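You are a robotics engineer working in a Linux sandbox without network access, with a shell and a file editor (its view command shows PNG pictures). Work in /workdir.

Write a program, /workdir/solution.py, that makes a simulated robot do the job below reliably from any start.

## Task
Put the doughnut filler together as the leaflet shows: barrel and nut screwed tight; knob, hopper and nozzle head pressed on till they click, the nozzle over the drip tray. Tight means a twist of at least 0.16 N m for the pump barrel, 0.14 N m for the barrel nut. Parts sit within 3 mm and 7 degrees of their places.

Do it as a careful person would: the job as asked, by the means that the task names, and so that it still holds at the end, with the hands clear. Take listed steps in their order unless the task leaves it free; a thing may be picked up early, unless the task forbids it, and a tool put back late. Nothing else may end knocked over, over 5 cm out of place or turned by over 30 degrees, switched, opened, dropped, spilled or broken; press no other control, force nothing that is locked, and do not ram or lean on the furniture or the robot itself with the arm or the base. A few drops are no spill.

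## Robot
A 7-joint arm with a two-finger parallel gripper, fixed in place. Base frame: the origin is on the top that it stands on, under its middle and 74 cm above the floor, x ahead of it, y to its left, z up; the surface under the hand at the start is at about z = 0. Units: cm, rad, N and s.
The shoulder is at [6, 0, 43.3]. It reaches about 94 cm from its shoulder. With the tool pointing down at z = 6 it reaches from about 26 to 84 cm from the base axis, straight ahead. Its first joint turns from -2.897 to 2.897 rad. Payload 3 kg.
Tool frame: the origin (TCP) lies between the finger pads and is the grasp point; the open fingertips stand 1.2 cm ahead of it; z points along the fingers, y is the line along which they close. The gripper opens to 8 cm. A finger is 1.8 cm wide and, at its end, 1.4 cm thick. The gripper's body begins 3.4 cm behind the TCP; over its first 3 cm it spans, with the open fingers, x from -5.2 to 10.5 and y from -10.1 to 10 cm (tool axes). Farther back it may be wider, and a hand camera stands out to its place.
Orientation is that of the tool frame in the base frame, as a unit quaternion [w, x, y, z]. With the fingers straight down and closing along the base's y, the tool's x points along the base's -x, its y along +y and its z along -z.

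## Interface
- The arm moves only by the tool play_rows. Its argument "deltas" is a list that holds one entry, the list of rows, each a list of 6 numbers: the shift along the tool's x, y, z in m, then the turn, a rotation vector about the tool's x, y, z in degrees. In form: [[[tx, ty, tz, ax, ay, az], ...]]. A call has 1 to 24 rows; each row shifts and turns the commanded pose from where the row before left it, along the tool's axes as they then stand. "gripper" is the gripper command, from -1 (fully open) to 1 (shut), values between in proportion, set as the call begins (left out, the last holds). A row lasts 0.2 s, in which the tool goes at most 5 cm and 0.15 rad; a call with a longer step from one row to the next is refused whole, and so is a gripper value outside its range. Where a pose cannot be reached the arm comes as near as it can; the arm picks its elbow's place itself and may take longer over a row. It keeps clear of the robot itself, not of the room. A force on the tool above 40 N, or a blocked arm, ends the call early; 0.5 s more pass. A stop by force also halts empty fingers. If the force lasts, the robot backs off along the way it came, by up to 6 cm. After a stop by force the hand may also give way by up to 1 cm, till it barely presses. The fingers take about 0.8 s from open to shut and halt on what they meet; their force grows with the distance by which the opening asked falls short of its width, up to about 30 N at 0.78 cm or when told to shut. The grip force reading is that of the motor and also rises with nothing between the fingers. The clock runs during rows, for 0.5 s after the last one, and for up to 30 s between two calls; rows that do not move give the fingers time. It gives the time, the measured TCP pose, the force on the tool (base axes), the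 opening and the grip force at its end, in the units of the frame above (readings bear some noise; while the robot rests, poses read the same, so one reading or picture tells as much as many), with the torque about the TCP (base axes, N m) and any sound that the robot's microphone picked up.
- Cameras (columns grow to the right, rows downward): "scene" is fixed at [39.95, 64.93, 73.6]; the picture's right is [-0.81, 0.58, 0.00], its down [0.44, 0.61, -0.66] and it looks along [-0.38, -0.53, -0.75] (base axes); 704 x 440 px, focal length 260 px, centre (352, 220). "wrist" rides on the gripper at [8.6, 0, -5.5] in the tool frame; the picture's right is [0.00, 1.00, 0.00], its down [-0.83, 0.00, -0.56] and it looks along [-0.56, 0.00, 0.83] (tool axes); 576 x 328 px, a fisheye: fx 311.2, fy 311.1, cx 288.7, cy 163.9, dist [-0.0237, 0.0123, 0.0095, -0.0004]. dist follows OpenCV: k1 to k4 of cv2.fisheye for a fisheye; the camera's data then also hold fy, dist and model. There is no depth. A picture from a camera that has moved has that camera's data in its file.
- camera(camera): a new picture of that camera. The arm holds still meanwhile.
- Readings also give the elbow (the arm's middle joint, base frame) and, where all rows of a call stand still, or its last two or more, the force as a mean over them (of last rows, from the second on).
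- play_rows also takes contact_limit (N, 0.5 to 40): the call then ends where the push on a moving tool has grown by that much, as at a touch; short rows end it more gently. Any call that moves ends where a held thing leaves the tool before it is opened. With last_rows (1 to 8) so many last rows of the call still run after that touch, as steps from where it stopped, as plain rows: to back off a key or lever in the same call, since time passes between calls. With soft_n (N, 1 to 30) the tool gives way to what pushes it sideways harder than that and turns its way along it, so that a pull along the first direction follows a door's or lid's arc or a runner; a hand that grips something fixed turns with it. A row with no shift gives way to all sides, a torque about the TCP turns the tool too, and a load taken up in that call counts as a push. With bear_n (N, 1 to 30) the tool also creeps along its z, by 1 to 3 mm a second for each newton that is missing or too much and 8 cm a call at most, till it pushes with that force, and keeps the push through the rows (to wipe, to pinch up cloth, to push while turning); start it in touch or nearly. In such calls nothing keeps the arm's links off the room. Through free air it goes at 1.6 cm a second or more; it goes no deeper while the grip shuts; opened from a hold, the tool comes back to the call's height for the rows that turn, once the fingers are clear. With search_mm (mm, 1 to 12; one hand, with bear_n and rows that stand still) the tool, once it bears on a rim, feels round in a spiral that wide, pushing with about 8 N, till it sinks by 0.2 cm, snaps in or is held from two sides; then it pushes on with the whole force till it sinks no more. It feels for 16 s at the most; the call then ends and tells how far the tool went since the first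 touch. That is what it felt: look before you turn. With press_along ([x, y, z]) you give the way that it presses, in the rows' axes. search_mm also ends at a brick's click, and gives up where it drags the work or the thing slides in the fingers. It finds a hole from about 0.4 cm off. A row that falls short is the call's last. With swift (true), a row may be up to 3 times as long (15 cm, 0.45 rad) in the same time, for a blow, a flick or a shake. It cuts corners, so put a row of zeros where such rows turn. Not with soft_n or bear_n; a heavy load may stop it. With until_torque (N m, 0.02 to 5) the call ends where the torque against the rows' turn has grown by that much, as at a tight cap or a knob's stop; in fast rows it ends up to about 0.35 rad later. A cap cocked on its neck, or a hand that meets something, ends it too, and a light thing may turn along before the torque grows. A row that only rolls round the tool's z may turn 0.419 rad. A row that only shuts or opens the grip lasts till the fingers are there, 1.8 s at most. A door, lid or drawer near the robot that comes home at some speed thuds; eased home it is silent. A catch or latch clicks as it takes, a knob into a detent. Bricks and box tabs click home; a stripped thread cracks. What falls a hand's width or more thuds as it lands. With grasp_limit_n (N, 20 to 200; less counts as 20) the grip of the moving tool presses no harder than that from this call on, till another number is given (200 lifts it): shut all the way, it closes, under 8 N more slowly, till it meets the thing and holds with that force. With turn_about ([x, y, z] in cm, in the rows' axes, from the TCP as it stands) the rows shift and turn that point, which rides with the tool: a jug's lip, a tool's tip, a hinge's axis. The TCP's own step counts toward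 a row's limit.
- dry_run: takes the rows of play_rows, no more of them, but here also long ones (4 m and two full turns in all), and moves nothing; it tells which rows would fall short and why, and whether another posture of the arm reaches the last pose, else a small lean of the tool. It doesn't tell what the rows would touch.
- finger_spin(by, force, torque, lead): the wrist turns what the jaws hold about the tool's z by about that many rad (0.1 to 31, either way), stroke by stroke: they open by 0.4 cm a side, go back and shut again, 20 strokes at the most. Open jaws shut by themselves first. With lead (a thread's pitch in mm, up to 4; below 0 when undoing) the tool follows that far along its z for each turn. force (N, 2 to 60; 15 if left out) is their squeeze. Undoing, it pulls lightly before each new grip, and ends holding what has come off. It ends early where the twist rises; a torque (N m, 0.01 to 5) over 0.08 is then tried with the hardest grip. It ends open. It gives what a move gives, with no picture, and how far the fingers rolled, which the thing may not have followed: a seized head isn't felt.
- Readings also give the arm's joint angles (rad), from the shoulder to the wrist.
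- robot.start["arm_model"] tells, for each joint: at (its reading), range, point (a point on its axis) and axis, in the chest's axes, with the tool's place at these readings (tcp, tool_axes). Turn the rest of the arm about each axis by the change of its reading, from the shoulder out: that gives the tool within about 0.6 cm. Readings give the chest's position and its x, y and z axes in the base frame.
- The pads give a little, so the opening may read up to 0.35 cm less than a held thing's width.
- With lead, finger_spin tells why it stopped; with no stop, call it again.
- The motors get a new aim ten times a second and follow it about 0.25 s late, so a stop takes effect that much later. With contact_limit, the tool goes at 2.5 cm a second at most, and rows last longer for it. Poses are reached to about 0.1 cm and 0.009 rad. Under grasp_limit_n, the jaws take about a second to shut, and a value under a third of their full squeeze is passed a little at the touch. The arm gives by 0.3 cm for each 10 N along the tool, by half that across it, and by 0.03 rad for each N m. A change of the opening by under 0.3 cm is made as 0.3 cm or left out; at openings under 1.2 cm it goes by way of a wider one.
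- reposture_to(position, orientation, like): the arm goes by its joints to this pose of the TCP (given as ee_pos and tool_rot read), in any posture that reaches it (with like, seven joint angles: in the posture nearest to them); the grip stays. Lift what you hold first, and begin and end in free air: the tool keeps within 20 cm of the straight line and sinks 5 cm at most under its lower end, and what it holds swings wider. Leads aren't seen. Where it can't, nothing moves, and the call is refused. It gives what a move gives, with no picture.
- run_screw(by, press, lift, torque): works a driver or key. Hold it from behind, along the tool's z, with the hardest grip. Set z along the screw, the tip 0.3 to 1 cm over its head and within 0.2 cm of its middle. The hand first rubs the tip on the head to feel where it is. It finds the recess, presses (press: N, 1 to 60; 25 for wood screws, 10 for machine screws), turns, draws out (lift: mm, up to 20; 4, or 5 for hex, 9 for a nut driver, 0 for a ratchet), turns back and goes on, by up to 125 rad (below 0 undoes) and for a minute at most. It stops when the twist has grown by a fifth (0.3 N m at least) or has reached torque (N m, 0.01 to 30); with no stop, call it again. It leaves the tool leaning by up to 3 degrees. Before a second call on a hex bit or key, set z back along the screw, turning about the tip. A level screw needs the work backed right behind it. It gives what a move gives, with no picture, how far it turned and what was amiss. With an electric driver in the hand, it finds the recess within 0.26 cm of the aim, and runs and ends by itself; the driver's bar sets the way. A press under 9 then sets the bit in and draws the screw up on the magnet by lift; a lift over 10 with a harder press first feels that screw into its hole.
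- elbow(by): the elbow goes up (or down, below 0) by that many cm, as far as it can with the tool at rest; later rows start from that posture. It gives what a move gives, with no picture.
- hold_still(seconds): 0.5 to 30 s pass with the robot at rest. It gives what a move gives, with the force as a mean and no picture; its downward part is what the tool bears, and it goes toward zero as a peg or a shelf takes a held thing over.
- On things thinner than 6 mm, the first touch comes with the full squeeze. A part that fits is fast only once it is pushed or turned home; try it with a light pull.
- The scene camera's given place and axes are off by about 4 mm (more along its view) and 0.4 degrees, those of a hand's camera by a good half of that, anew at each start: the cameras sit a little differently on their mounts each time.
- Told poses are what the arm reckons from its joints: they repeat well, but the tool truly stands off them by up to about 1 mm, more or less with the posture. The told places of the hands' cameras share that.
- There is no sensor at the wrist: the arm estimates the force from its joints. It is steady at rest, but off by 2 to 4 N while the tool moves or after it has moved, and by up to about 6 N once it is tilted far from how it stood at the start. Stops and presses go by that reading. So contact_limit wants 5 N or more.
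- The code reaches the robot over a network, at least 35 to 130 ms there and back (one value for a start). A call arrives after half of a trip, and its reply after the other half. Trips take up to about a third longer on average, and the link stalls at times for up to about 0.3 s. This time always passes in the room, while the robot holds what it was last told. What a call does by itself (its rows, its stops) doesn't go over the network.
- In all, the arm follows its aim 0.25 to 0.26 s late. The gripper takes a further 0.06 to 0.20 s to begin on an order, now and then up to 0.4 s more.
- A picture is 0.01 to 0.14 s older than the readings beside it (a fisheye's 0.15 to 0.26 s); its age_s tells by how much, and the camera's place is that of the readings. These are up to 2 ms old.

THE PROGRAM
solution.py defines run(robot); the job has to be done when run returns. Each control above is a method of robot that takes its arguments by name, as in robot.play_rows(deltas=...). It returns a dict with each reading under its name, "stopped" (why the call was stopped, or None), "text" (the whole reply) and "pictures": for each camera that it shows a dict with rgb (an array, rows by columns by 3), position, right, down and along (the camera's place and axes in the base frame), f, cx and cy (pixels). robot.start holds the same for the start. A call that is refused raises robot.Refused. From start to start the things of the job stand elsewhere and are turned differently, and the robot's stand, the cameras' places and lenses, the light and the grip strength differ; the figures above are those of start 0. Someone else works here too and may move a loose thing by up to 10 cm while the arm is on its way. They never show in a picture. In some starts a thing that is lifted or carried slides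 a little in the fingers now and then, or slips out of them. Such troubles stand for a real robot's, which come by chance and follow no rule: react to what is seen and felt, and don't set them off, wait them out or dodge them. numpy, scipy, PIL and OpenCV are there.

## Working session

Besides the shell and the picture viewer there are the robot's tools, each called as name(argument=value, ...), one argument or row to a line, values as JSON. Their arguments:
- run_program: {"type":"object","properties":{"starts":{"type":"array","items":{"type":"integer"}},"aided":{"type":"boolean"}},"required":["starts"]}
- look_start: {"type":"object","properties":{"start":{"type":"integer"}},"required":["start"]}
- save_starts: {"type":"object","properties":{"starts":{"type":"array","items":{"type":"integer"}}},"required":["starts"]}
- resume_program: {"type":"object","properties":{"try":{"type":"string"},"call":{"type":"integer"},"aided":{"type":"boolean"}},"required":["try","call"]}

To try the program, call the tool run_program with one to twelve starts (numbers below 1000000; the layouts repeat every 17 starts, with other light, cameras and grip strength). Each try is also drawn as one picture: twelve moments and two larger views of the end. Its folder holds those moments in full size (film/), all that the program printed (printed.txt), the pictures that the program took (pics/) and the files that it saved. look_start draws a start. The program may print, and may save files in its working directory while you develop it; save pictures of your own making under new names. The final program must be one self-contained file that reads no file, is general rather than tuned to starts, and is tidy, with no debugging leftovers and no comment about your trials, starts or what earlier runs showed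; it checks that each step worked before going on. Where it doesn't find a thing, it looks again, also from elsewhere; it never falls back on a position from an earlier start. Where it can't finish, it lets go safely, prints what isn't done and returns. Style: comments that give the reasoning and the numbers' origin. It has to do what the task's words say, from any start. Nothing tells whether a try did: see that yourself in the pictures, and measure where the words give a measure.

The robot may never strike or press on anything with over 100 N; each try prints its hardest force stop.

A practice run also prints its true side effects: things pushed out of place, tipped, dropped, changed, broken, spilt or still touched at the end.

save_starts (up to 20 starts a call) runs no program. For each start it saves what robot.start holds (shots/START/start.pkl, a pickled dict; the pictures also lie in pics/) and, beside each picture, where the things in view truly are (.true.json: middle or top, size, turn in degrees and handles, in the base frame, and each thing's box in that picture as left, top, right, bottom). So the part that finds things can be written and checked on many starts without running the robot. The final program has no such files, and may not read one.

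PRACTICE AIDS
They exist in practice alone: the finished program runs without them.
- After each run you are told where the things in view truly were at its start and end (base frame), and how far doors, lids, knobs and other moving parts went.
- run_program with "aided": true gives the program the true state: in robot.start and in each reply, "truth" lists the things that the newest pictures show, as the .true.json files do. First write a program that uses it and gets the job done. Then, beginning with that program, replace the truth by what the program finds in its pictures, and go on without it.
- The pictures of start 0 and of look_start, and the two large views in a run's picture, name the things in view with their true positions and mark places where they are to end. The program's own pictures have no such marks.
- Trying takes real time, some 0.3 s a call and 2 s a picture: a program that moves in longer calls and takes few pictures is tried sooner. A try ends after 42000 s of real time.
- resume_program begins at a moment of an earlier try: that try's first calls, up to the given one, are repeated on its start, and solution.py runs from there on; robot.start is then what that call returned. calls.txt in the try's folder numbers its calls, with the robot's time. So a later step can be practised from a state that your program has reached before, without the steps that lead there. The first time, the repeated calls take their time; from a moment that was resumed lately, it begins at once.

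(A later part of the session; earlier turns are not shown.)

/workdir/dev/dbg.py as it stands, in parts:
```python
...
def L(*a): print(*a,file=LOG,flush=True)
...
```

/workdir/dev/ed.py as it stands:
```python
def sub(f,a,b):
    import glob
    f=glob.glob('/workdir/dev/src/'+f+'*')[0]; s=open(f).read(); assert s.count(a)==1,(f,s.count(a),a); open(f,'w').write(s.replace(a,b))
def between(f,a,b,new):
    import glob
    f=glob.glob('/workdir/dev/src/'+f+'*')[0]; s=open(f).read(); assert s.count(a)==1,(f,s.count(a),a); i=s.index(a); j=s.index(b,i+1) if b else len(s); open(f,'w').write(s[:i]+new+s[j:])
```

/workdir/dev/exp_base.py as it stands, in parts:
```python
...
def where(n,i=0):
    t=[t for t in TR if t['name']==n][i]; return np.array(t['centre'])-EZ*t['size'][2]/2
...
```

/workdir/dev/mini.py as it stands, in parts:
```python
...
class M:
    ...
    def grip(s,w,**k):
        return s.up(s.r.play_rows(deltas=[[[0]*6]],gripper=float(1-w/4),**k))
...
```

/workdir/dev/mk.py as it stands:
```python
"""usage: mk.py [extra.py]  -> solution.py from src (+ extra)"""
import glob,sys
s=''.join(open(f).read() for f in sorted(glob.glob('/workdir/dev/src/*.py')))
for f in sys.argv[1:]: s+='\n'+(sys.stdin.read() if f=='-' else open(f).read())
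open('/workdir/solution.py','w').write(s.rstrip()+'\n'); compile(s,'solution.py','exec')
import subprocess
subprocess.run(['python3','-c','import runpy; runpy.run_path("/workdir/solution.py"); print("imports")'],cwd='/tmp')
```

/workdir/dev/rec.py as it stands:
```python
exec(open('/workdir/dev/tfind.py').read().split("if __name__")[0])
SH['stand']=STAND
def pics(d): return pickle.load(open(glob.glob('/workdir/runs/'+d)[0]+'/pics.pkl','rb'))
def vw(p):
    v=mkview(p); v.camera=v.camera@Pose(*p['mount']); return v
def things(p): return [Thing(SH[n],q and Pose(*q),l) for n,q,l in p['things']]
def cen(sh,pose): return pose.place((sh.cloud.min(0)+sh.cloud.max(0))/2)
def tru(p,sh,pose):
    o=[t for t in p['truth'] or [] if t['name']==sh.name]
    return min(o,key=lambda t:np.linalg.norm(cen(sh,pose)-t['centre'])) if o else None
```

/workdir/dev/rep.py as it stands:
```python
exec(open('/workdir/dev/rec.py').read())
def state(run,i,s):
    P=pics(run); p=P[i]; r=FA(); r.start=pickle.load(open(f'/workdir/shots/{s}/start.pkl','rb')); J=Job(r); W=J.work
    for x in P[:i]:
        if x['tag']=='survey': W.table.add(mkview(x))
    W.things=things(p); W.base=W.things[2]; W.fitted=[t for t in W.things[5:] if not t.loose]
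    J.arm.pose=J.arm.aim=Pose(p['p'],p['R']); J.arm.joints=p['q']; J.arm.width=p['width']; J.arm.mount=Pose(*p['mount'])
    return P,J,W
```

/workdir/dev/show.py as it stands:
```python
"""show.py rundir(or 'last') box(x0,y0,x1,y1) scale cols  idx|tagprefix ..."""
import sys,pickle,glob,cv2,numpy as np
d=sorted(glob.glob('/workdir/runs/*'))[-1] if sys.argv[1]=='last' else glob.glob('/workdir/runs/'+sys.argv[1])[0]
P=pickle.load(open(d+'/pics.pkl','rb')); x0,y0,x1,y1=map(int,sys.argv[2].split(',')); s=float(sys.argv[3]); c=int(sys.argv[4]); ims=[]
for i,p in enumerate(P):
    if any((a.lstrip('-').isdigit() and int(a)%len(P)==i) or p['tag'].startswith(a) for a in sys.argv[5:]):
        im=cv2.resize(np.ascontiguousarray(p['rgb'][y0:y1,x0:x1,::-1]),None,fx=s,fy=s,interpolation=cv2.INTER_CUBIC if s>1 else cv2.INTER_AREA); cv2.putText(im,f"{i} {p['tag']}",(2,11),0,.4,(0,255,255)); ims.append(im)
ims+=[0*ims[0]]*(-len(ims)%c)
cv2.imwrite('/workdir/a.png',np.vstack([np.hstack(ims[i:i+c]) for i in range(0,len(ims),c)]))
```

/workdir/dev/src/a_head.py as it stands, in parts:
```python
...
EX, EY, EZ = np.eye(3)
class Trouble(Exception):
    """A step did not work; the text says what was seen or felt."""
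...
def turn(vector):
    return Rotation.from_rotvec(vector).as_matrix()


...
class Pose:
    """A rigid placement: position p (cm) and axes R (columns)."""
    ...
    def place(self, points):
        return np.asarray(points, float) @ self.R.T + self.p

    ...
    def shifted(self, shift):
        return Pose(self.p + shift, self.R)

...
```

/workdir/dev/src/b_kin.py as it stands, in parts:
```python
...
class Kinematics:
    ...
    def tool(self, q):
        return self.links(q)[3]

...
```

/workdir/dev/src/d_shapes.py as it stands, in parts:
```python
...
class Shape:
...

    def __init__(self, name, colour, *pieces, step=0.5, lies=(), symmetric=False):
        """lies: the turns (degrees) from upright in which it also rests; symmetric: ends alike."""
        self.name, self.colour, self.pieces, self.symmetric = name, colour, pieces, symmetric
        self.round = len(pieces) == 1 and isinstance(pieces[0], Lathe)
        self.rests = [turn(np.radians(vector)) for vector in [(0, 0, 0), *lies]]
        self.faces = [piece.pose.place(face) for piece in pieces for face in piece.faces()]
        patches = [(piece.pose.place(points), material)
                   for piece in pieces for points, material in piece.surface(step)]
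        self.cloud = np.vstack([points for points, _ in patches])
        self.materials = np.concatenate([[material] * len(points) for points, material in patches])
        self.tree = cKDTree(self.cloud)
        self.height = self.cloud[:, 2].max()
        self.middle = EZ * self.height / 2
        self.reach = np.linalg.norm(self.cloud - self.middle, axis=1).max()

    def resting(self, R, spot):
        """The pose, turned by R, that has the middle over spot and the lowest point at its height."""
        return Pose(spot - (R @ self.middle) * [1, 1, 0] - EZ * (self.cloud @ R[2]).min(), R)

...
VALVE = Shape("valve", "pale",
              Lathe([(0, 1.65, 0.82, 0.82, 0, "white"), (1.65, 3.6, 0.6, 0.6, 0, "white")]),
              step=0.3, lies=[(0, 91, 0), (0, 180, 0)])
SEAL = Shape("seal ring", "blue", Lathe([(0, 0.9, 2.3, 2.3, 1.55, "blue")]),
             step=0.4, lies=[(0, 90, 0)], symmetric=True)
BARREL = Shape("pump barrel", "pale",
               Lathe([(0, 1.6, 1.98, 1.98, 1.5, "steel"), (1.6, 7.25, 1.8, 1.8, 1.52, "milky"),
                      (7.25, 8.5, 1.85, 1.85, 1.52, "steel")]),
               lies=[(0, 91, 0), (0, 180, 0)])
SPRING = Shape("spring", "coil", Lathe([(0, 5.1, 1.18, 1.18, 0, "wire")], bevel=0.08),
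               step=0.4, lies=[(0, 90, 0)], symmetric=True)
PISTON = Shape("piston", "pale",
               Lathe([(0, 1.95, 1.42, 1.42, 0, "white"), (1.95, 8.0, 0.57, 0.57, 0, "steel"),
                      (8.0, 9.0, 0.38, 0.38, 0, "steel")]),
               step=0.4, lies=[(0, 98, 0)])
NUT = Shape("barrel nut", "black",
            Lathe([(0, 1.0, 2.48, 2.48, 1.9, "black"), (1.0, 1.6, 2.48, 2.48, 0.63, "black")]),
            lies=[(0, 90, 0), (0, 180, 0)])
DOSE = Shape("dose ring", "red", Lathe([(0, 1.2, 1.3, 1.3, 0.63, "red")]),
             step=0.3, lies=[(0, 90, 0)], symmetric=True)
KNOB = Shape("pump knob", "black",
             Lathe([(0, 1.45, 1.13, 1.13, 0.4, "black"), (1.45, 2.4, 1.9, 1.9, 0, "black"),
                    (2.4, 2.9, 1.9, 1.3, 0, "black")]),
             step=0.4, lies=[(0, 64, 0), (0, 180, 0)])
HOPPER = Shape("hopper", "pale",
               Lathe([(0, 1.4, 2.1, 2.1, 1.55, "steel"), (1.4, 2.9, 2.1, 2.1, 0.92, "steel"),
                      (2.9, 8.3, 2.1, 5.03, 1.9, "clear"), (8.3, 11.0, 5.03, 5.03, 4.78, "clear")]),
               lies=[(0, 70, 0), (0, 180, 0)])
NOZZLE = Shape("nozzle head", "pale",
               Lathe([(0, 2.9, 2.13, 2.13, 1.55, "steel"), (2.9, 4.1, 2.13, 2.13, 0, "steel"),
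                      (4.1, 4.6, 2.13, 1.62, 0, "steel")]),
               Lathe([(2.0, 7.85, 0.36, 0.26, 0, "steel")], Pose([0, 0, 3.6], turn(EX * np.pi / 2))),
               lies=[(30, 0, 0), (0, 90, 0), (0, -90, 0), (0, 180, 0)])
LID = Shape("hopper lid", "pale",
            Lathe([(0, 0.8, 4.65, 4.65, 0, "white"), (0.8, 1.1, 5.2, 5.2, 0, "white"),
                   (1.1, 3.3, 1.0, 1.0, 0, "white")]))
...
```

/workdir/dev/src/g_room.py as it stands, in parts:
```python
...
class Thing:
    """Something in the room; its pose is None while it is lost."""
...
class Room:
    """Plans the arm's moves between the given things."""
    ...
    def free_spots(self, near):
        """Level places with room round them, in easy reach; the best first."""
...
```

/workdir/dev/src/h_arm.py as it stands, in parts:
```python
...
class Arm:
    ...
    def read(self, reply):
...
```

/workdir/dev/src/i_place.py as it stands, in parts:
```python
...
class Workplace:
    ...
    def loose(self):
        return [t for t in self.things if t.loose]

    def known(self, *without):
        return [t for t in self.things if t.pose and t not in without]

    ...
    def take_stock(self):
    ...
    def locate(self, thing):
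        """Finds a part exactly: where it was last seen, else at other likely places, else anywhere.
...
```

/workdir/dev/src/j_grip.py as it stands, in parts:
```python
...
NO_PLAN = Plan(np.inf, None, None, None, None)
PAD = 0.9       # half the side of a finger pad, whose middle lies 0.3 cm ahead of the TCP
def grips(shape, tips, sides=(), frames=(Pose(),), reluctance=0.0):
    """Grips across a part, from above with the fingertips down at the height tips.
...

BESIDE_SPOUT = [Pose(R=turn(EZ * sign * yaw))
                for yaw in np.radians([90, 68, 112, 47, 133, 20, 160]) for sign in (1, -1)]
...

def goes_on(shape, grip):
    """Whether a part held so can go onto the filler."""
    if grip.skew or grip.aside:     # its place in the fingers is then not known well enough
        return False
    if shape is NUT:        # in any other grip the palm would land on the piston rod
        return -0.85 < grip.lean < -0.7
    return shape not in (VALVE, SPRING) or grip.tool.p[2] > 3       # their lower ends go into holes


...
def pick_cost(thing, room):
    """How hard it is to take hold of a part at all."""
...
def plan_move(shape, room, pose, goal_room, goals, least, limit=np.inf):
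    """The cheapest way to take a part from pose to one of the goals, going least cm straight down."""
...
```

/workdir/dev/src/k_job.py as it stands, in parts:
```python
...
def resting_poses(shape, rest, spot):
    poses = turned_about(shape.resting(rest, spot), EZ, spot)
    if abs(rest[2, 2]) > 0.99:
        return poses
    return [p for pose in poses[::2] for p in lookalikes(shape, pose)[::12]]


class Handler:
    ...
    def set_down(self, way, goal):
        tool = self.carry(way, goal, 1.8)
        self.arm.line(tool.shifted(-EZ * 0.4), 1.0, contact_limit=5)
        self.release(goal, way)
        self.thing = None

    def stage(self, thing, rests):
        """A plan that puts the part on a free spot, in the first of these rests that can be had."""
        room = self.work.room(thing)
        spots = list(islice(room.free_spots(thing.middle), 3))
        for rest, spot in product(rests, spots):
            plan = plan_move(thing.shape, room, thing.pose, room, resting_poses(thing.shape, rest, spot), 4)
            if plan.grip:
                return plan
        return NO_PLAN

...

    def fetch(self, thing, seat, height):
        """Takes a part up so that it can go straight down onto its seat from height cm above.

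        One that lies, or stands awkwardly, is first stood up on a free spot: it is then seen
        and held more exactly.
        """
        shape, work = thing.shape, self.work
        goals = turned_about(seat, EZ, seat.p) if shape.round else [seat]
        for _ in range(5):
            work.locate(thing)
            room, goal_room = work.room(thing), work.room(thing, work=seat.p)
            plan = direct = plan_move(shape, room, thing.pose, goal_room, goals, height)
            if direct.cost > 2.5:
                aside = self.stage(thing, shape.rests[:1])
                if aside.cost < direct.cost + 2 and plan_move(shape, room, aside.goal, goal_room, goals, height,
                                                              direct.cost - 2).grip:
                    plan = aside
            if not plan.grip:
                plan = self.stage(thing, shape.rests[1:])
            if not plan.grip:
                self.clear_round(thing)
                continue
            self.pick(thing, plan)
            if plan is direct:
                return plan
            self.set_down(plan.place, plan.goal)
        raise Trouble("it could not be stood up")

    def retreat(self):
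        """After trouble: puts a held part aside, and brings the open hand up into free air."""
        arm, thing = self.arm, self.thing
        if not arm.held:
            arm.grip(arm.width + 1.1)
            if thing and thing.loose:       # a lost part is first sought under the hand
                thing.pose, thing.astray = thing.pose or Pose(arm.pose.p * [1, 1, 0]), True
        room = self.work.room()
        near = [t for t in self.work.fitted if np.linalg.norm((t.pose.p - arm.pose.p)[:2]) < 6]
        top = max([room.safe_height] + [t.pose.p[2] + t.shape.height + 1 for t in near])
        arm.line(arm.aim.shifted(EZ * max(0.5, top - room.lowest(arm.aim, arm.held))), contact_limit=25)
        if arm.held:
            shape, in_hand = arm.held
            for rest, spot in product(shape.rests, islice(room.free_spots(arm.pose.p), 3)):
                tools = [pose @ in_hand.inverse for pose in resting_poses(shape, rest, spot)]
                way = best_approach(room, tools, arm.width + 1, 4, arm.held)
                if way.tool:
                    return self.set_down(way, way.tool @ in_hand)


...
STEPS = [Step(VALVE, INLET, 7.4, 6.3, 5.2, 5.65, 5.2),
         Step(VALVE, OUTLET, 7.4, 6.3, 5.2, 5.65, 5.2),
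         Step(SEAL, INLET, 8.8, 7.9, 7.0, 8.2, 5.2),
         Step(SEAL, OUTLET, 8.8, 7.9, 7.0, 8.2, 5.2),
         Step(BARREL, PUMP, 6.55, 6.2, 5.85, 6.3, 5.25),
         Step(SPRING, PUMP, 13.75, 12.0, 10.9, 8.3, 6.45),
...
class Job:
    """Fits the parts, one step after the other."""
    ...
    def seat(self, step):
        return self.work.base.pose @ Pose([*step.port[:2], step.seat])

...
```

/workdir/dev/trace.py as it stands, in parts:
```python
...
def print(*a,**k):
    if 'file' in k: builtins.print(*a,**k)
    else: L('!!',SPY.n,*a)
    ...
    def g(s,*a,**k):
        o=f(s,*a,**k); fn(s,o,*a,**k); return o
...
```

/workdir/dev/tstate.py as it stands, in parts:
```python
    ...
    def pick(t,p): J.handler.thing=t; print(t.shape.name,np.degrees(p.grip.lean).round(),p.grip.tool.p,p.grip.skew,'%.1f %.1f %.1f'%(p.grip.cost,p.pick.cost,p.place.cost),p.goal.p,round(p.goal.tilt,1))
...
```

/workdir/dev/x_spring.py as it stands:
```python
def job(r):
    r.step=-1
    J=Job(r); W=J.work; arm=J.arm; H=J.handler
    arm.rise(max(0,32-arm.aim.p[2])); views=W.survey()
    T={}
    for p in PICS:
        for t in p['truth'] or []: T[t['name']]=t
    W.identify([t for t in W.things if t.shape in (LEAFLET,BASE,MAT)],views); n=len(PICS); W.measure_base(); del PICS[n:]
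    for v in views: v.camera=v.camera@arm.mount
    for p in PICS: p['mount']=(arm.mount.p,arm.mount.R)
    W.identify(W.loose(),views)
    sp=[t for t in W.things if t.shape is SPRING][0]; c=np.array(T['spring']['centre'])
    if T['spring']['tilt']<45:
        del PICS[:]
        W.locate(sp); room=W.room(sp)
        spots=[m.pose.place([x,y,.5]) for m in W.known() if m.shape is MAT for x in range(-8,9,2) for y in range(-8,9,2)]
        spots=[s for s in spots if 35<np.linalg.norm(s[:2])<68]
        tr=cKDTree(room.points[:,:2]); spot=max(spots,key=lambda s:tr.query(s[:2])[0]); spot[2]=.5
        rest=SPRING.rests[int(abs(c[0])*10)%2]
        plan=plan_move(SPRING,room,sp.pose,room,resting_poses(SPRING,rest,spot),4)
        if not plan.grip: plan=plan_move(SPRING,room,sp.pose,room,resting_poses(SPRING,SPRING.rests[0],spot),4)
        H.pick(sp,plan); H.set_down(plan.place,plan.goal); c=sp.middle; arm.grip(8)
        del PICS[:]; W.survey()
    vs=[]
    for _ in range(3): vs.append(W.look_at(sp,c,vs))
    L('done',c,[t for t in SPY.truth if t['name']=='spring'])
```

View /workdir/a.png

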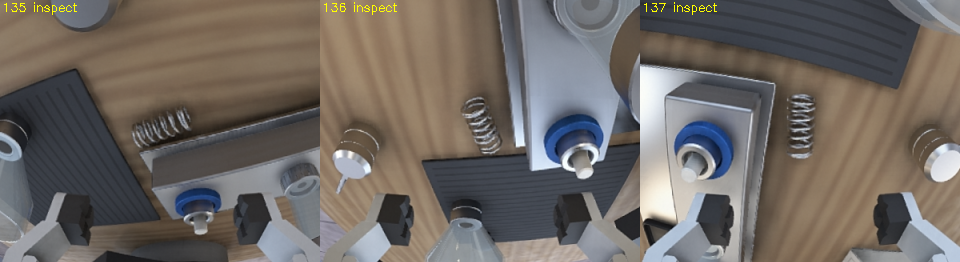

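```bash
cd /workdir; cat > dev/tnear.py <<'E'
exec(open('/workdir/dev/rep.py').read())
P,J,W=state('042_start106',138,4); B=W.base.pose; rng=np.random.default_rng(1)
for k in map(int,sys.argv[1:]):
    sh=STEPS[k].shape; fixed=[W.things[0],W.base]+[Thing(s.shape,J.seat(s),False) for s in STEPS[:k]]; room=Room(J.arm,W.table,fixed); out=[]
    for ri,rest in enumerate(sh.rests):
        bad=[]; n=0
        while n<(14 if abs(rest[2,2])<.99 else 4):
            x=rng.uniform(-13,13); yaw=rng.choice([0,np.pi])+rng.normal()*.25 if n%2 else rng.uniform(0,6.3); gap=rng.uniform(0,1.5)*(n%4>1)
            p=sh.resting(turn(EZ*yaw)@rest,np.array([x,0,0.])); c=p.place(sh.cloud); y=max((np.where(c[:,2]<1.18,7.97,np.where(c[:,2]<5.2,6.93,6))-c[:,1]))
            t=Thing(sh,B@p.shifted(EY*(y+gap+.05))); n+=1
            if pick_cost(t,room)==np.inf: bad.append(f"{x:.0f},{np.degrees(yaw):.0f}°,{gap:.1f}")
        out.append(f"r{ri} {len(bad)}/{n} "+' '.join(bad[:3]))
    print(sh.name,' | '.join(out),flush=True)
E
cat > /tmp/near.sh <<'E'
export OMP_NUM_THREADS=1; cd /workdir; python3 dev/tnear.py 1 3 4 5 6 > /tmp/a.txt 2>&1 & python3 dev/tnear.py 7 8 9 10 11 12; wait; cat /tmp/a.txt
E
time bash /tmp/near.sh
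```

```text
barrel nut r0 0/4  | r1 6/14 7,109°,0.0 -10,-11°,0.0 -12,173°,0.7 | r2 0/4 
dose ring r0 0/4  | r1 10/14 -3,186°,0.0 -8,143°,0.0 -3,262°,0.0
pump knob r0 0/4  | r1 8/14 -10,183°,0.0 -5,186°,0.0 12,145°,0.4 | r2 0/4 
hopper r0 0/4  | r1 0/14  | r2 0/4 
nozzle head r0 0/4  | r1 0/14  | r2 0/14  | r3 0/14  | r4 0/4 
hopper lid r0 0/4 
valve r0 0/4  | r1 4/14 -10,-11°,0.0 2,166°,0.0 8,13°,1.2 | r2 0/4 
seal ring r0 0/4  | r1 8/14 -3,186°,0.0 -8,143°,0.0 -2,12°,0.0
pump barrel r0 0/4  | r1 2/14 -5,186°,0.0 -3,182°,0.0 | r2 0/4 
spring r0 0/4  | r1 5/14 -9,177°,0.0 -6,-10°,0.3 -8,194°,0.0
piston r0 0/4  | r1 6/14 -10,192°,0.0 7,-4°,1.0 -9,184°,0.8
real	0m31.715s
user	0m57.769s
sys	0m0.321s
```

```bash
cd /workdir; ./al 042_start106 530 538 | cut -c1-150; ./al 042_start106 564 567 | cut -c1-150; rm a.png;  python3 dev/show.py 042_start106 108,60,468,328 0.7 4 185 186 195 196
```

```text
530 {'gripper': -0.5131801959047093,'grasp_limit_n': 200} t1134.6 p[45.19,30.12,13.79] F[-2.8,-0.9,1.6] Mz-0.13 w6.1/0  
531 repost  t1140.5 p[42.04,33.95,15.71] F[-1.8,-1.5,0.4] Mz0.08 w6.1/0  
532 camera 184 
533 {'cl': 10} t1145.2 p[42.01,33.92,6.16] F[-1.5,-0.6,2.5] Mz0.09 w6.1/0  
534 camera 185 
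535 {'cl': 10} t1147.2 p[42.05,33.99,3.21] F[-1.6,-0.1,1.1] Mz0.07 w6.1/0  
536 {'gripper': 1.0} t1149.0 p[42.04,33.97,3.22] F[-1.1,0.4,1.4] Mz0.06 w4.28/34  
537 camera 186 
538  t1150.6 p[42.03,33.96,11.07] F[-1.9,-0.8,0.0] Mz0.12 w0.0/26 stopped in row 5: the held thing left the tool 
564 {'cl': 10} t1203.6 p[32.12,24.77,2.5] F[-2.1,0.7,1.6] Mz0.08 w6.38/0 stopped in row 2: the force on the tool passed its limit at 40 N 
565 {'gripper': 1.0} t1205.0 p[32.27,24.96,2.84] F[0.4,3.0,7.8] Mz0.06 w2.13/34  
566 camera 196 
567  t1206.2 p[32.12,24.78,5.69] F[-0.7,0.2,0.0] Mz0.02 w0.0/24 stopped in row 2: the held thing left the tool 
```

View /workdir/a.png

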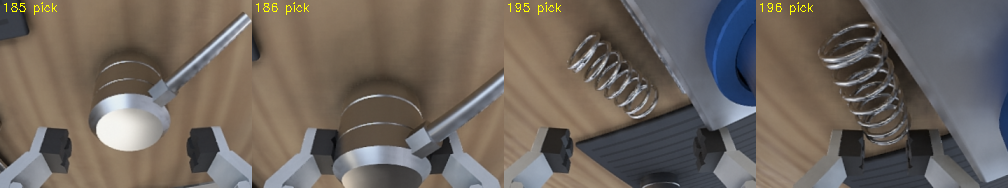

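```bash
cd /workdir; cat runs/039*/log.txt runs/042*/log.txt | awk '/^==/{n=$3" "$4} / pick /{c=$5+$6+$7; if(c>6) print n,$3,$5,$6,$7}' | sort | uniq | tr '\n' ';' | cut -c1-900; python3 - <<'E'
exec(open('dev/ed.py').read())
between('j_grip','BESIDE_SPOUT =','def goes_on','''def end_to_end(tips, height):
    """A way to hold a lying part by two faces round this height, for want of room across it."""
    return tips, [], [Pose(EZ * height, turn(EZ * np.pi / 2) @ turn(EX * roll)) for roll in (np.pi / 2, -np.pi / 2)], 4


BESIDE_SPOUT = [Pose(R=turn(EZ * sign * yaw))
                for yaw in np.radians([90, 68, 112, 47, 133, 20, 160]) for sign in (1, -1)]
ON_SPOUT = [Pose([0, -3.6, 3.6], turn(EY * roll) @ turn(EZ * yaw))
            for roll, yaw in product([np.pi / 2, -np.pi / 2], repeat=2)]
# The hopper is held by its wall. Its neck and the nozzle's spout serve to lift them out of a bad place.
GRIPS = {shape: sorted([grip for way in ways for grip in grips(shape, *way)], key=lambda grip: grip.cost)
         for shape, *ways in [
             (VALVE, (2.45, [3.3, 2.6, 0.8]), end_to_end(-0.5, 1.8)),
             (SEAL, (0.17, [0.45])),
             (BARREL, (6.0, [6.8, 3.5, 8.0, 0.6])),
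             (SPRING, (3.6, [4.3, 2.5]), end_to_end(-0.8, 2.55)),
             (PISTON, (5.6, [6.6, 4.0, 1.0]), end_to_end(0.83, 0.97)),
             (NUT, (0.25, [0.8]), end_to_end(0.8, 0.8)),
             (DOSE, (0.2, [0.6]), end_to_end(-0.5, 0.6)),
             (KNOB, (1.0, [1.9]), end_to_end(-0.3, 1.45)),
             (HOPPER, (9.0, [9.8], [Pose(EY * 4.9), Pose(EY * -4.9)]), (0.4, [1.3], [Pose()], 6)),
             (NOZZLE, (2.0, [2.6, 1.4], BESIDE_SPOUT), (-PAD, [], ON_SPOUT, 12)),
             (LID, (1.5,))]}


''')
between('k_job','    def stage(','    def fetch(','''    def stage(self, thing, rests, off=np.inf):
        """A plan that puts the part on a free spot, in the first of these rests that can be had.

        The spot is a hand's width (20 cm) or more from the point off.
        """
        room = self.work.room(thing)
        spots = list(islice((p for p in room.free_spots(thing.middle) if np.linalg.norm(p - off) > 20), 3))
        for rest, spot in product(rests, spots):
            plan = plan_move(thing.shape, room, thing.pose, room, resting_poses(thing.shape, rest, spot), 4)
            if plan.grip:
                return plan
        return NO_PLAN

    def put_aside(self, thing, off=np.inf):
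        self.work.locate(thing)
        plan = self.stage(thing, thing.shape.rests, off)
        if plan.grip:
            self.pick(thing, plan)
            self.set_down(plan.place, plan.goal)

    def clear_round(self, thing):
        """Puts aside the neighbouring part that most keeps the hand from this one."""
        work = self.work
        near = sorted((np.linalg.norm(t.middle - thing.middle), i, t) for i, t in enumerate(work.known(thing)))
        near = [t for distance, _, t in near if t.loose and distance < 18]
        if pick_cost(thing, work.room(thing, *near)) >= pick_cost(thing, work.room(thing)):
            raise Trouble("there is no way to take hold of it")
        self.put_aside(min(near, key=lambda t: pick_cost(thing, work.room(thing, t))), thing.middle)

''')
sub('k_job','''        near = sorted((np.linalg.norm(t.middle - thing.middle), i, t) for i, t in enumerate(work.known(thing)))
        near = [t for distance, _, t in near if t.loose and distance < 18]
''','''        distance = {t: np.linalg.norm(t.middle - thing.middle) for t in work.known(thing) if t.loose}
        near = sorted((t for t in distance if distance[t] < 18), key=distance.get)
''')
sub('k_job','''        for _ in range(5):
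            work.locate(thing)''','''        for moves in range(5):
            work.locate(thing)''')
sub('k_job','''            if not plan.grip:
                plan = self.stage(thing, shape.rests[1:])
''','''            if not plan.grip or not moves and (plan.grip.skew or plan.pick.cost > 5):       # in a tight place
                lying = self.stage(thing, shape.rests[1:])
                plan = lying if lying.cost < plan.cost - 1 else plan
''')
E
python3 dev/mk.py; bash /tmp/near.sh; cat dev/tstate.py dev/x_drop.py | cut -c1-170 | head -30
```

```text
 lean37 9.7 3.6 0.3;dose ring lean37 1.6 5.2 0.5;hopper 1135.6 lean90 11.5 0.2 0.0;hopper 1232.0 lean90 11.5 0.3 0.0;piston 659.9 lean70 6.1 2.6 0.0;piston 759.0 lean58 4.1 3.5 0.7;pump barrel lean35 8.7 2.7 0.0;pump barrel lean58 4.1 1.9 1.0;pump barrel lean58 5.1 2.2 0.7;pump barrel lean70 5.7 0.8 0.6;pump barrel lean70 5.7 6.4 2.2;pump barrel lean90 7.9 1.5 0.0;spring 530.5 lean70 4.7 1.7 1.4;spring 562.8 lean70 4.7 1.5 0.0;valve 120.4 lean110 13.4 3.1 0.0;valve 129.1 lean58 4.1 2.5 0.2;valve 129.1 lean90 7.5 0.4 0.0;valve 129.8 lean58 4.1 1.7 0.3;valve 129.8 lean90 7.5 1.3 0.0;valve 133.9 lean58 4.1 2.4 1.1;valve 149.1 lean90 5.5 2.5 0.0;
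imports
barrel nut r0 0/4  | r1 1/14 7,109°,0.0 | r2 0/4 
dose ring r0 0/4  | r1 4/14 -8,143°,0.0 -3,262°,0.0 8,123°,0.8
pump knob r0 0/4  | r1 0/14  | r2 0/4 
hopper r0 0/4  | r1 0/14  | r2 0/4 
nozzle head r0 0/4  | r1 0/14  | r2 0/14  | r3 0/14  | r4 0/4 
hopper lid r0 0/4 
valve r0 0/4  | r1 1/14 -10,-11°,0.0 | r2 0/4 
seal ring r0 0/4  | r1 8/14 -3,186°,0.0 -8,143°,0.0 -2,12°,0.0
pump barrel r0 0/4  | r1 2/14 -5,186°,0.0 -3,182°,0.0 | r2 0/4 
spring r0 0/4  | r1 0/14 
piston r0 0/4  | r1 0/14 
exec(open('/workdir/dev/rep.py').read())
def tryit(run,i,s,shape,step):
    P,J,W=state(run,i,s); t=[t for t in W.loose() if t.shape is shape][0]; W.locate=lambda t:None; t0=time.time()
    def pick(t,p): J.handler.thing=t; print(t.shape.name,np.degrees(p.grip.lean).round(),p.grip.tool.p,p.grip.skew,'%.1f %.1f %.1f'%(p.grip.cost,p.pick.cost,p.place.cost)
    def sd(w,g): J.handler.thing.pose=g
    J.handler.pick=pick; J.handler.set_down=sd; step=STEPS[step]
    try: J.handler.fetch(t,J.seat(step).shifted(EZ*(step.lowest-step.seat)),step.clear+1.5-step.lowest)
    except Trouble as e: print(e)
    print(round(time.time()-t0),'s')
def assemble(self):
    work,arm,H=self.work,self.arm,self.handler; work.take_stock(); rng=np.random.default_rng(int(work.base.pose.p[0]*100))
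    for t in work.loose()[::-1]:
        try:
            work.locate(t); plan=H.stage(t,t.shape.rests); H.pick(t,plan)
            spot=work.base.pose.place([rng.uniform(-11,11),rng.uniform(-6,5),0]); room=work.room()
            goals=turned_about(Pose(spot+EZ*13),EZ,spot)
            way=best_approach(room,[g@arm.held.pose.inverse for g in goals],8,0,arm.held)
            arm.travel(room,way); arm.held=None; arm.grip(8); arm.robot.hold_still(seconds=3)
            views=[work.look_at(t,spot+EZ*3)]
            o=[x for x in SPY.truth if x['name']==t.shape.name and not any(k.shape is t.shape and np.linalg.norm(k.middle-x['centre'])<1.5 for k in work.known())]
            if not o: L('DROP',t.shape.name,'gone'); continue
            x=min(o,key=lambda x:np.linalg.norm(spot-x['centre'])); c=np.array(x['centre']); l=work.base.pose.local(c)
            t.pose=Pose(c-t.shape.middle)
            if abs(l[0])<16 and abs(l[1])<11:
                for _ in range(3): views.append(work.look_at(t,c+rng.normal(0,2,3)*[1,1,0],views))
            L('DROP',t.shape.name,len(views),len(PICS)-1,l.round(1),x['tilt'])
        except Trouble as e: print(e); H.retreat()
Job.assemble=assemble
```

```bash
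cd /workdir; cat > dev/x_ends.py <<'E'
def assemble(self):
    work,arm,H=self.work,self.arm,self.handler; work.take_stock()
    for sh in (VALVE,PISTON,SPRING,KNOB,DOSE,NUT):
        t=max([t for t in work.loose() if t.shape is sh],key=lambda t:t.pose.tilt); G=GRIPS[sh]
        for k in range(3):
            try:
                work.locate(t)
                if k==2: break
                if t.pose.tilt>.5: GRIPS[sh]=[g for g in G if abs(g.tool.R[2,1])>.9]
                plan=H.stage(t,sh.rests[1:2],t.middle)
                if not plan.grip: L('no plan',sh.name); break
                H.pick(t,plan); H.set_down(plan.place,plan.goal)
            except Trouble as e: print(e); H.retreat()
Job.assemble=assemble
E
python3 dev/mk.py dev/dbg.py dev/trace.py dev/x_ends.py
```

```text
imports
```

run_program(
  starts=[12],
  aided=true,
)

```text
start 12: the program ran to its end; ended at 434 s after 239 calls; force stops 0; side effects: none; picture: runs/043_start12/film.png
truly, at the start (base frame, cm): filler base middle [28.2, 17.7, 3.7], turned -44.0 degrees; valve middle [22.9, 35.6, 0.8], turned -124.0 degrees; seal ring middle [12.4, 30.8, 1.0], turned 136.0 degrees; valve middle [29.5, -19.8, 1.8], turned -84.0 degrees; seal ring middle [-9.2, 37.8, 1.0], turned 159.0 degrees; hopper lid middle [68.1, -6.0, 2.1], turned -149.0 degrees; spring middle [43.0, 5.2, 3.1], turned 45.0 degrees; piston middle [33.5, -16.3, 1.1], turned -166.0 degrees; dose ring middle [52.5, 11.7, 1.1], turned -172.0 degrees; hopper middle [3.0, 50.5, 6.0], turned 166.0 degrees; nozzle head middle [16.6, 46.1, 2.2], turned 106.0 degrees; pump barrel middle [20.2, -9.2, 2.0], turned 158.0 degrees; barrel nut middle [60.9, -21.8, 0.8], turned -123.0 degrees; pump knob middle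 [31.4, 38.3, 1.5], turned 153.0 degrees; drying mat middle [3.7, 35.6, 0.3], turned -36.0 degrees
truly, at the end (base frame, cm): filler base middle [28.2, 17.7, 3.7], turned -44.0 degrees; valve middle [43.9, -34.0, 0.8], turned -120.0 degrees; seal ring middle [12.4, 30.8, 1.0], turned 136.0 degrees; valve middle [29.5, -19.8, 1.8], turned -84.0 degrees; seal ring middle [-9.2, 37.8, 1.0], turned 159.0 degrees; hopper lid middle [68.1, -6.1, 2.1], turned -149.0 degrees; spring middle [48.0, -2.0, 1.7], turned -60.0 degrees; piston middle [42.1, -21.9, 1.0], turned -108.0 degrees; dose ring middle [52.5, 11.7, 1.1], turned -172.0 degrees; hopper middle [3.0, 50.5, 6.0], turned 166.0 degrees; nozzle head middle [16.6, 46.1, 2.2], turned 106.0 degrees; pump barrel middle [20.2, -9.2, 2.0], turned 158.0 degrees; barrel nut middle [60.9, -21.8, 0.8], turned -123.0 degrees; pump knob middle [26.6, 42.8, 1.5], turned -71.0 degrees; drying mat middle [52.0, -3.2, 0.3], turned -45.0 degrees
```

```bash
cd /workdir; ./lf 043_start12 '1,200p' | grep -v -E 'shows|ident' | cut -c1-100
```

```text
base err[-0.1 0.2 0.4] tilt0/0 -44.0 mount [0.13 0.43 0.31]
 insp 51 22 valve 0.78 [22.89 35.6 0.93] err[-0.01 -0. 0.14] tilt92/90
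 pick 60 lean90 cost 4.0 1.6 0.0 w3.52 to [48.2 -8. 1.33]
 hand 26 err[0.07 -0.01 0.14] tilt91/89
 rel 64 [48.17 -7.93 1.46] [-1.3, -1.1, 0.7] 
 insp 72 29 valve 0.74 [49.98 -7.91 1.38] err[-0.02 -0.01 0.08] tilt89/90
 pick 81 lean90 cost 4.0 0.0 0.0 w3.52 to [42.44 -33.1 0.83]
 hand 33 err[0.08 -0.04 0.09] tilt91/92
 rel 85 [42.42 -33.11 0.9] [0.5, 0.0, 0.5] 
 insp 93 36 valve 0.78 [43.98 -33.96 0.89] err[0.08 0.04 0.1] tilt90/90
 insp 99 39 piston 0.61 [33.46 -16.18 1.17] err[-0.04 0.12 0.07] tilt97/98
 pick 109 lean90 cost 4.0 0.1 0.0 w1.91 to [56.46 -4. 2.16]
 hand 43 err[-0.03 0.15 -0.01] tilt98/98
 rel 114 [56.49 -4.03 2.19] [-0.5, -1.0, -0.1] 
 insp 122 46 piston 0.69 [52.08 -4.06 1.67] err[-0.02 0.14 0.17] tilt97/97
 pick 131 lean90 cost 4.0 0.0 0.0 w1.91 to [38.14 -19.77 1.66]
 hand 50 err[-0. -0.09 0.11] tilt98/98
 rel 135 [38.21 -19.84 1.71] [-0.2, -0.9, 1.0] 
 insp 143 53 piston 0.72 [42.06 -21.9 1.1] err[-0.04 -0. 0.1] tilt97/97
 insp 149 56 spring 0.85 [43.01 5.23 3.05] err[0. 0.03 -0.05] tilt0/0
 pick 159 lean58 cost 4.1 0.2 1.6 w2.32 to [18. 57.45 1.16]
 hand 60 err[-0.09 0.05 0.12] tilt90/90
 rel 164 [17.94 57.48 1.35] [-1.7, -3.2, 0.8] 
 insp 172 63 spring 0.57 [18.3 60.11 1.34] err[-0. 0.01 0.15] tilt95/90
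 pick 181 lean90 cost 4.0 0.2 0.0 w5.11 to [50.21 -0.73 1.66]
 hand 67 err[-0.01 0.01 -0.01] tilt90/91
 rel 186 [50.19 -0.74 1.72] [-0.9, -0.7, 2.0] 
 insp 194 70 spring 0.51 [48.18 -1.94 1.66] err[0.18 0.06 -0.03] tilt90/90
 insp 201 73 knob 0.50 [31.32 38.24 1.45] err[-0.08 -0.06 -0.05] tilt0/0
!! 210 it slipped out of the fingers
 insp 224 82 knob 0.70 [26.54 42.85 1.5] err[-0.06 0.05 0.] tilt179/180
 insp 224 82 knob 0.70 [26.54 42.85 1.5] err[-0.06 0.05 0.] tilt179/180
no plan knob
 insp 231 85 dose 0.93 [52.55 11.75 1.1] err[0.04 0.05 0.] tilt0/0
no plan dose
 insp 237 88 barrel nut 0.76 [60.95 -21.75 0.8] err[0.05 0.05 -0.] tilt0/0
no plan barrel nut
!! 239 Not fitted: valve, valve, seal, seal ring, barrel, spring, piston, barrel nut, dose ring, pum
END 0 239 433.9
```

```bash
cd /workdir; ./al 043_start12 207 210 | cut -c1-140; python3 dev/mk.py; cat > /tmp/t.py <<'E'
exec(open('/workdir/dev/rep.py').read())
P,J,W=state('043_start12',88,12); W.locate=lambda t:None
def pick(t,p): J.handler.thing=t; print('  ',np.degrees(p.grip.lean).round(),p.grip.tool.p.round(1),p.grip.skew,'%.1f %.1f %.1f'%(p.grip.cost,p.pick.cost,p.place.cost),'->',np.degrees(p.goal.tilt).round(),end='')
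def sd(w,g): J.handler.thing.pose=g
J.handler.pick=pick; J.handler.set_down=sd
for k in (0,4,7,9,10,11):
    step=STEPS[k]; t=[t for t in W.loose() if t.shape is step.shape][0]; old=t.pose; t.pose=step.shape.resting(step.shape.rests[-1],np.array([36.,33,0])); print(step.shape.name,end='')
    try: J.handler.fetch(t,J.seat(step).shifted(EZ*(step.lowest-step.seat)),step.clear+1.5-step.lowest)
    except Trouble as e: print(e)
    t.pose=old; print()
E
python3 /tmp/t.py
```

```text
207 {'cl': 10} t343.3 p[31.41,38.32,2.48] F[-0.3,-2.1,0.8] Mz-0.01 w5.59/0  
208 {'gripper': 1.0} t344.9 p[31.41,38.31,2.49] F[-0.2,-2.2,0.8] Mz-0.01 w3.68/38  
209 camera 76 
210  t346.8 p[31.35,38.3,13.42] F[-0.8,-0.5,-0.5] Mz0.02 w0.0/26 stopped in row 7: the held thing left the tool 
imports
valve   122.0 [-0.9  0.   0.6] 0.0 8.9 2.5 2.2 -> 91.0   58.0 [-0.9  0.   3.5] 0.0 4.1 2.7 0.2 -> 0.0
pump barrel   110.0 [-0.3  0.   3.4] 0.0 6.8 0.6 0.3 -> 91.0   -58.0 [0.9 0.  3.7] 0.0 5.1 2.3 0.8 -> 0.0   -20.0 [0.1 0.  7.4] 0.0 0.9 0.0 0.0 -> 0.0
barrel nut   180.0 [-0.   0.   0.2] 0.0 7.0 0.0 0.0 -> 180.0   180.0 [-0.   0.   0.2] 0.0 7.0 0.0 0.0 -> 180.0   180.0 [-0.   0.   0.2] 0.0 7.0 0.0 0.0 -> 180.0   180.0 [-0.   0.   0.2] 0.0 7.0 0.0 0.0 -> 180.0   180.0 [-0.   0.   0.2] 0.0 7.0 0.0 0.0 -> 180.0it could not be stood up

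pump knob   180.0 [-0.   0.   0.7] 0.0 7.0 0.0 0.0 -> 180.0   180.0 [-0.   0.   0.7] 0.0 7.0 0.0 0.0 -> 180.0   180.0 [-0.   0.   0.7] 0.0 7.0 0.0 0.0 -> 180.0   180.0 [-0.   0.   0.7] 0.0 7.0 0.0 0.0 -> 180.0   180.0 [-0.   0.   0.7] 0.0 7.0 0.0 0.0 -> 180.0it could not be stood up

hopper   -110.0 [0.3 0.  1.2] 0.0 11.8 0.7 0.3 -> 70.0   0.0 [ 0.   4.9 10.2] 0.0 0.0 3.2 0.0 -> 0.0   0.0 [ 0.  -4.9 10.2] 0.0 0.0 0.0 0.2 -> 0.0
nozzle head   180.0 [ 0.  -0.   1.4] 0.0 7.0 0.0 0.0 -> 180.0   122.0 [-0.8 -0.3  1.2] 0.0 7.9 1.3 0.8 -> 90.0   -58.0 [-0.8  0.3  2.8] 0.0 4.1 2.5 2.3 -> 0.0
```

```bash
cd /workdir; python3 - <<'E'
exec(open('dev/ed.py').read())
sub('d_sh','''step=0.5, lies=(), symmetric=False):
        """lies: the turns (degrees) from upright in which it also rests; symmetric: ends alike."""
''','''step=0.5, lies=(), tips=(), symmetric=False):
        """lies: the turns (degrees) from upright in which it also rests; symmetric: ends alike.

        tips: tilts from which it tips into a rest. The hand cannot lean far enough to give a
        low part a whole quarter turn, so it lets go 10 or 15 degrees short.
        """
''')
sub('d_sh','''        self.faces = [piece''','''        self.releases = sorted(self.rests + [turn(EY * tilt) for tilt in np.radians(tips)], key=lambda R: -R[2, 2])
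        self.faces = [piece''')
sub('d_sh','''            lies=[(0, 90, 0), (0, 180, 0)])
DOSE''','''            lies=[(0, 90, 0), (0, 180, 0)], tips=[15, 100])
DOSE''')
sub('d_sh','''step=0.3, lies=[(0, 90, 0)], symmetric=True)''','''step=0.3, lies=[(0, 90, 0)], tips=[15, 30], symmetric=True)''')
sub('d_sh','''step=0.4, lies=[(0, 90, 0)], symmetric=True)
BARREL''','''step=0.4, lies=[(0, 90, 0)], tips=[15, 30], symmetric=True)
BARREL''')
sub('d_sh','so it lets go 10 or 15 degrees short','so it lets go short of that')
sub('d_sh','''lies=[(0, 64, 0), (0, 180, 0)])''','''lies=[(0, 64, 0), (0, 90, 0), (0, 180, 0)], tips=[15, 100])''')
sub('k_job','self.stage(thing, thing.shape.rests, off)','self.stage(thing, thing.shape.releases, off)')
sub('k_job','self.stage(thing, shape.rests[1:])','self.stage(thing, shape.releases[1:])')
sub('k_job','product(shape.rests, islice','product(shape.releases, islice')
E
python3 dev/mk.py; sed -i 's/(0,4,7,9,10,11)/(2,7,8,9)/' /tmp/t.py; python3 /tmp/t.py
cat > dev/x_flip.py <<'E'
def assemble(self):
    work,arm,H=self.work,self.arm,self.handler; work.take_stock()
    for k in (7,9,8):
        step=STEPS[k]; sh=step.shape; t=[t for t in work.loose() if t.shape is sh][0]
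        try:
            for a in (80,160)[:1+(k!=8)]:
                work.locate(t); plan=H.stage(t,[turn(EY*np.radians(a)),turn(EY*np.radians(a-5))])
                if not plan.grip: H.put_aside(t,t.middle); work.locate(t); plan=H.stage(t,[turn(EY*np.radians(a)),turn(EY*np.radians(a-5))])
                if not plan.grip: L('no plan',sh.name); break
                H.pick(t,plan); H.set_down(plan.place,plan.goal)
            L('now right it'); plan=H.fetch(t,self.seat(step).shifted(EZ*(step.lowest-step.seat)),step.clear+1.5-step.lowest); H.retreat()
        except Trouble as e: print(e); H.retreat()
Job.assemble=assemble
E
python3 dev/mk.py dev/dbg.py dev/trace.py dev/x_flip.py
```

```text
imports
seal ring   58.0 [-0.9  0.   0.6] 0.0 4.1 0.8 1.0 -> 0.0
barrel nut   210.0 [ 0.1  0.  -0.1] 0.0 8.3 1.4 0.7 -> 100.0   -58.0 [0.9 0.  1. ] 0.0 10.1 6.9 1.1 -> 15.0   -41.0 [0.2 0.  1.7] 0.0 1.8 0.0 0.0 -> 0.0
dose ring   70.0 [-0.3  0.   0.7] 0.0 4.1 0.4 0.0 -> 0.0
pump knob   210.0 [0.1 0.  0.4] 0.0 8.3 0.5 1.6 -> 100.0   70.0 [-0.9  0.   2. ] 0.0 4.7 1.7 0.0 -> 0.0
imports
```

```bash
cd /workdir; sed -i 's/, tips=\[15, 30\]//' dev/src/d_shapes.py; python3 dev/mk.py dev/dbg.py dev/trace.py dev/x_flip.py
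```

```text
imports
```

run_program(
  starts=[3,5],
  aided=true,
)

```text
start 3: the program ran to its end; ended at 530 s after 255 calls; force stops 0; side effects: none; picture: runs/044_start3/film.png
truly, at the start (base frame, cm): filler base middle [38.2, 3.6, 3.7], turned -54.0 degrees; valve middle [42.0, 18.7, 1.8], turned -143.0 degrees; seal ring middle [8.4, 38.8, 0.8], turned 121.0 degrees; valve middle [72.2, -25.8, 1.8], turned 176.0 degrees; seal ring middle [39.2, 33.1, 0.5], turned 56.0 degrees; hopper lid middle [76.8, -16.5, 2.2], turned -154.0 degrees; spring middle [47.9, 21.0, 2.6], turned -156.0 degrees; piston middle [29.7, -13.7, 4.5], turned 114.0 degrees; dose ring middle [52.9, -24.0, 1.0], turned -67.0 degrees; hopper middle [50.5, 36.5, 5.5], turned -36.0 degrees; nozzle head middle [21.1, 34.7, 2.8], turned -146.0 degrees; pump barrel middle [62.2, -16.5, 2.5], turned 40.0 degrees; barrel nut middle [54.2, -13.0, 1.3], turned -21.0 degrees; pump knob middle [24.1, 46.8, 1.5], turned 36.0 degrees; drying mat middle [62.6, -13.8, 0.3], turned -45.0 degrees
truly, at the end (base frame, cm): filler base middle [38.2, 3.6, 3.7], turned -54.0 degrees; valve middle [42.0, 18.7, 1.8], turned -143.0 degrees; seal ring middle [8.4, 38.8, 0.8], turned 121.0 degrees; seal ring middle [39.2, 33.1, 0.5], turned 56.0 degrees; spring middle [47.9, 21.0, 2.6], turned -156.0 degrees; piston middle [29.7, -13.7, 4.5], turned 114.0 degrees; dose ring middle [22.7, 51.9, 1.3], turned -180.0 degrees; hopper middle [50.5, 36.5, 5.5], turned -36.0 degrees; nozzle head middle [21.1, 34.7, 2.8], turned -146.0 degrees; pump barrel middle [61.4, -15.5, 2.5], turned 128.0 degrees; barrel nut middle [47.9, -38.0, 0.8], turned 67.0 degrees; pump knob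 middle [37.2, -25.6, 1.5], turned -41.0 degrees; drying mat middle [16.6, 27.7, 0.3], turned -53.0 degrees

start 5: the program ran to its end; ended at 706 s after 347 calls; force stops 0; side effects: none; picture: runs/044_start5/film.png
truly, at the start (base frame, cm): filler base middle [32.1, 19.5, 3.7], turned -86.0 degrees; valve middle [37.2, 49.1, 2.3], turned -150.0 degrees; seal ring middle [32.0, 39.0, 1.0], turned 60.0 degrees; valve middle [30.3, -18.2, 2.3], turned -47.0 degrees; seal ring middle [52.0, 47.8, 0.5], turned 132.0 degrees; hopper lid middle [41.7, -10.4, 2.2], turned -176.0 degrees; spring middle [22.2, -26.6, 2.6], turned -128.0 degrees; piston middle [28.4, 0.6, 5.0], turned 131.0 degrees; dose ring middle [17.5, 14.2, 0.6], turned 148.0 degrees; hopper middle [37.1, 59.7, 6.0], turned 109.0 degrees; nozzle head middle [51.6, 37.2, 2.3], turned -81.0 degrees; pump barrel middle [26.9, -8.7, 2.5], turned 33.0 degrees; barrel nut middle [44.3, -20.9, 1.3], turned -126.0 degrees; pump knob middle [48.8, 29.2, 1.5], turned 128.0 degrees; leaflet middle [60.2, -0.4, 13.3], turned -93.0 degrees; drying mat middle [34.5, -9.0, 0.3], turned -90.0 degrees
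truly, at the end (base frame, cm): filler base middle [32.1, 19.5, 3.7], turned -86.0 degrees; valve middle [37.2, 49.1, 2.3], turned -150.0 degrees; seal ring middle [32.0, 39.0, 1.0], turned 60.0 degrees; valve middle [30.3, -18.2, 2.3], turned -47.0 degrees; seal ring middle [52.0, 47.8, 0.5], turned 132.0 degrees; hopper lid middle [41.7, -10.4, 2.2], turned -176.0 degrees; spring middle [22.2, -26.6, 2.6], turned -128.0 degrees; piston middle [28.4, 0.6, 5.0], turned 131.0 degrees; dose ring middle [6.1, 40.0, 1.3], turned -30.0 degrees; hopper middle [37.1, 59.7, 6.0], turned 109.0 degrees; nozzle head middle [51.6, 37.2, 2.3], turned -81.0 degrees; pump barrel middle [26.1, -7.6, 2.5], turned 121.0 degrees; barrel nut middle [18.5, 45.8, 1.3], turned -161.0 degrees; pump knob middle [6.0, 56.1, 1.5], turned -45.0 degrees; drying mat middle [26.3, 48.3, 0.3], turned -87.0 degrees
```

```bash
cd /workdir; for s in 3 5; do ./lf 044_start$s '1,200p' | grep -v -E 'shows|ident|rel |hand|Not fitted' | cut -c1-90 | sed 's/ to \[.*//'; done
```

```text
base err[-0.04 0.1 0.4] tilt0/0 -54.1 mount [0. 0.14 0.35]
 pick 64 lean30 cost 1.3 3.8 0.7 w4.87
 pick 93 lean0 cost 0.0 0.0 0.0 w4.82
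now right it
 pick 121 lean41 cost 1.8 1.0 0.0 w4.92
 insp 136 51 knob 0.46 [24.15 46.84 1.45] err[0.05 0.04 -0.05] tilt0/0
 pick 145 lean30 cost 1.3 0.5 2.1 w3.69
 insp 159 58 knob 0.48 [22.37 51.29 1.85] err[-0.03 0.09 0.15] tilt57/64
 insp 165 61 knob 0.53 [22.37 51.21 1.84] err[-0.03 0.01 0.14] tilt63/64
 pick 175 lean20 cost 0.9 0.5 0.0 w3.65
 insp 189 68 knob 0.50 [37.32 -25.62 1.45] err[0.02 -0.02 -0.05] tilt0/0
no plan knob
now right it
 insp 195 71 knob 0.52 [37.4 -25.64 1.45] err[0.1 -0.04 -0.05] tilt0/0
!! 204 it slipped out of the fingers
 insp 212 77 dose 0.92 [52.94 -24.02 1.01] err[0.04 -0.02 0.01] tilt17/17
 pick 221 lean30 cost 3.4 0.4 8.5 w2.45
now right it
 insp 236 84 dose 0.83 [29.68 46.16 1.4] err[-0.02 0.06 0.11] tilt90/90
 pick 246 lean58 cost 3.5 0.3 0.0 w2.52
END 0 255 530.0
base err[-0.02 0.13 0.39] tilt0/0 -86.4 mount [0.31 0.32 0.17]
 pick 59 lean30 cost 1.3 1.1 0.7 w4.9
 pick 97 lean0 cost 0.0 0.0 0.0 w4.82
 pick 120 lean180 cost 7.0 0.0 0.0 w4.79
now right it
 pick 142 lean143 cost 8.6 5.6 1.6 w4.9
 pick 167 lean35 cost 3.1 2.4 0.0 w4.9
 pick 190 lean41 cost 1.8 0.8 0.0 w4.91
 insp 205 69 knob 0.45 [48.83 29.24 1.45] err[0.03 0.04 -0.05] tilt0/0
 pick 215 lean30 cost 1.3 4.5 2.1 w3.66
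 insp 229 76 knob 0.60 [4.99 53.36 1.73] err[-0.01 0.06 0.03] tilt65/63
 pick 239 lean122 cost 12.9 9.3 2.7 w3.77
now right it
 insp 253 83 knob 0.68 [6.31 55.55 1.47] err[-0.09 0.05 -0.03] tilt179/180
 pick 263 lean150 cost 8.3 0.5 1.5 w3.61
 insp 276 90 knob 0.52 [6.41 57.34 1.78] err[-0.09 0.04 0.08] tilt63/63
 pick 285 lean20 cost 0.9 1.4 0.0 w3.69
 insp 303 97 dose 0.91 [17.47 14.26 0.6] err[-0.03 0.06 -0.] tilt0/0
 pick 312 lean46 cost 10.1 5.0 8.9 w2.44
now right it
 insp 326 104 dose 0.84 [7.94 34.28 1.27] err[-0.06 -0.02 -0.02] tilt89/90
 pick 336 lean58 cost 4.1 0.1 0.0 w2.45
END 0 345 705.7
```

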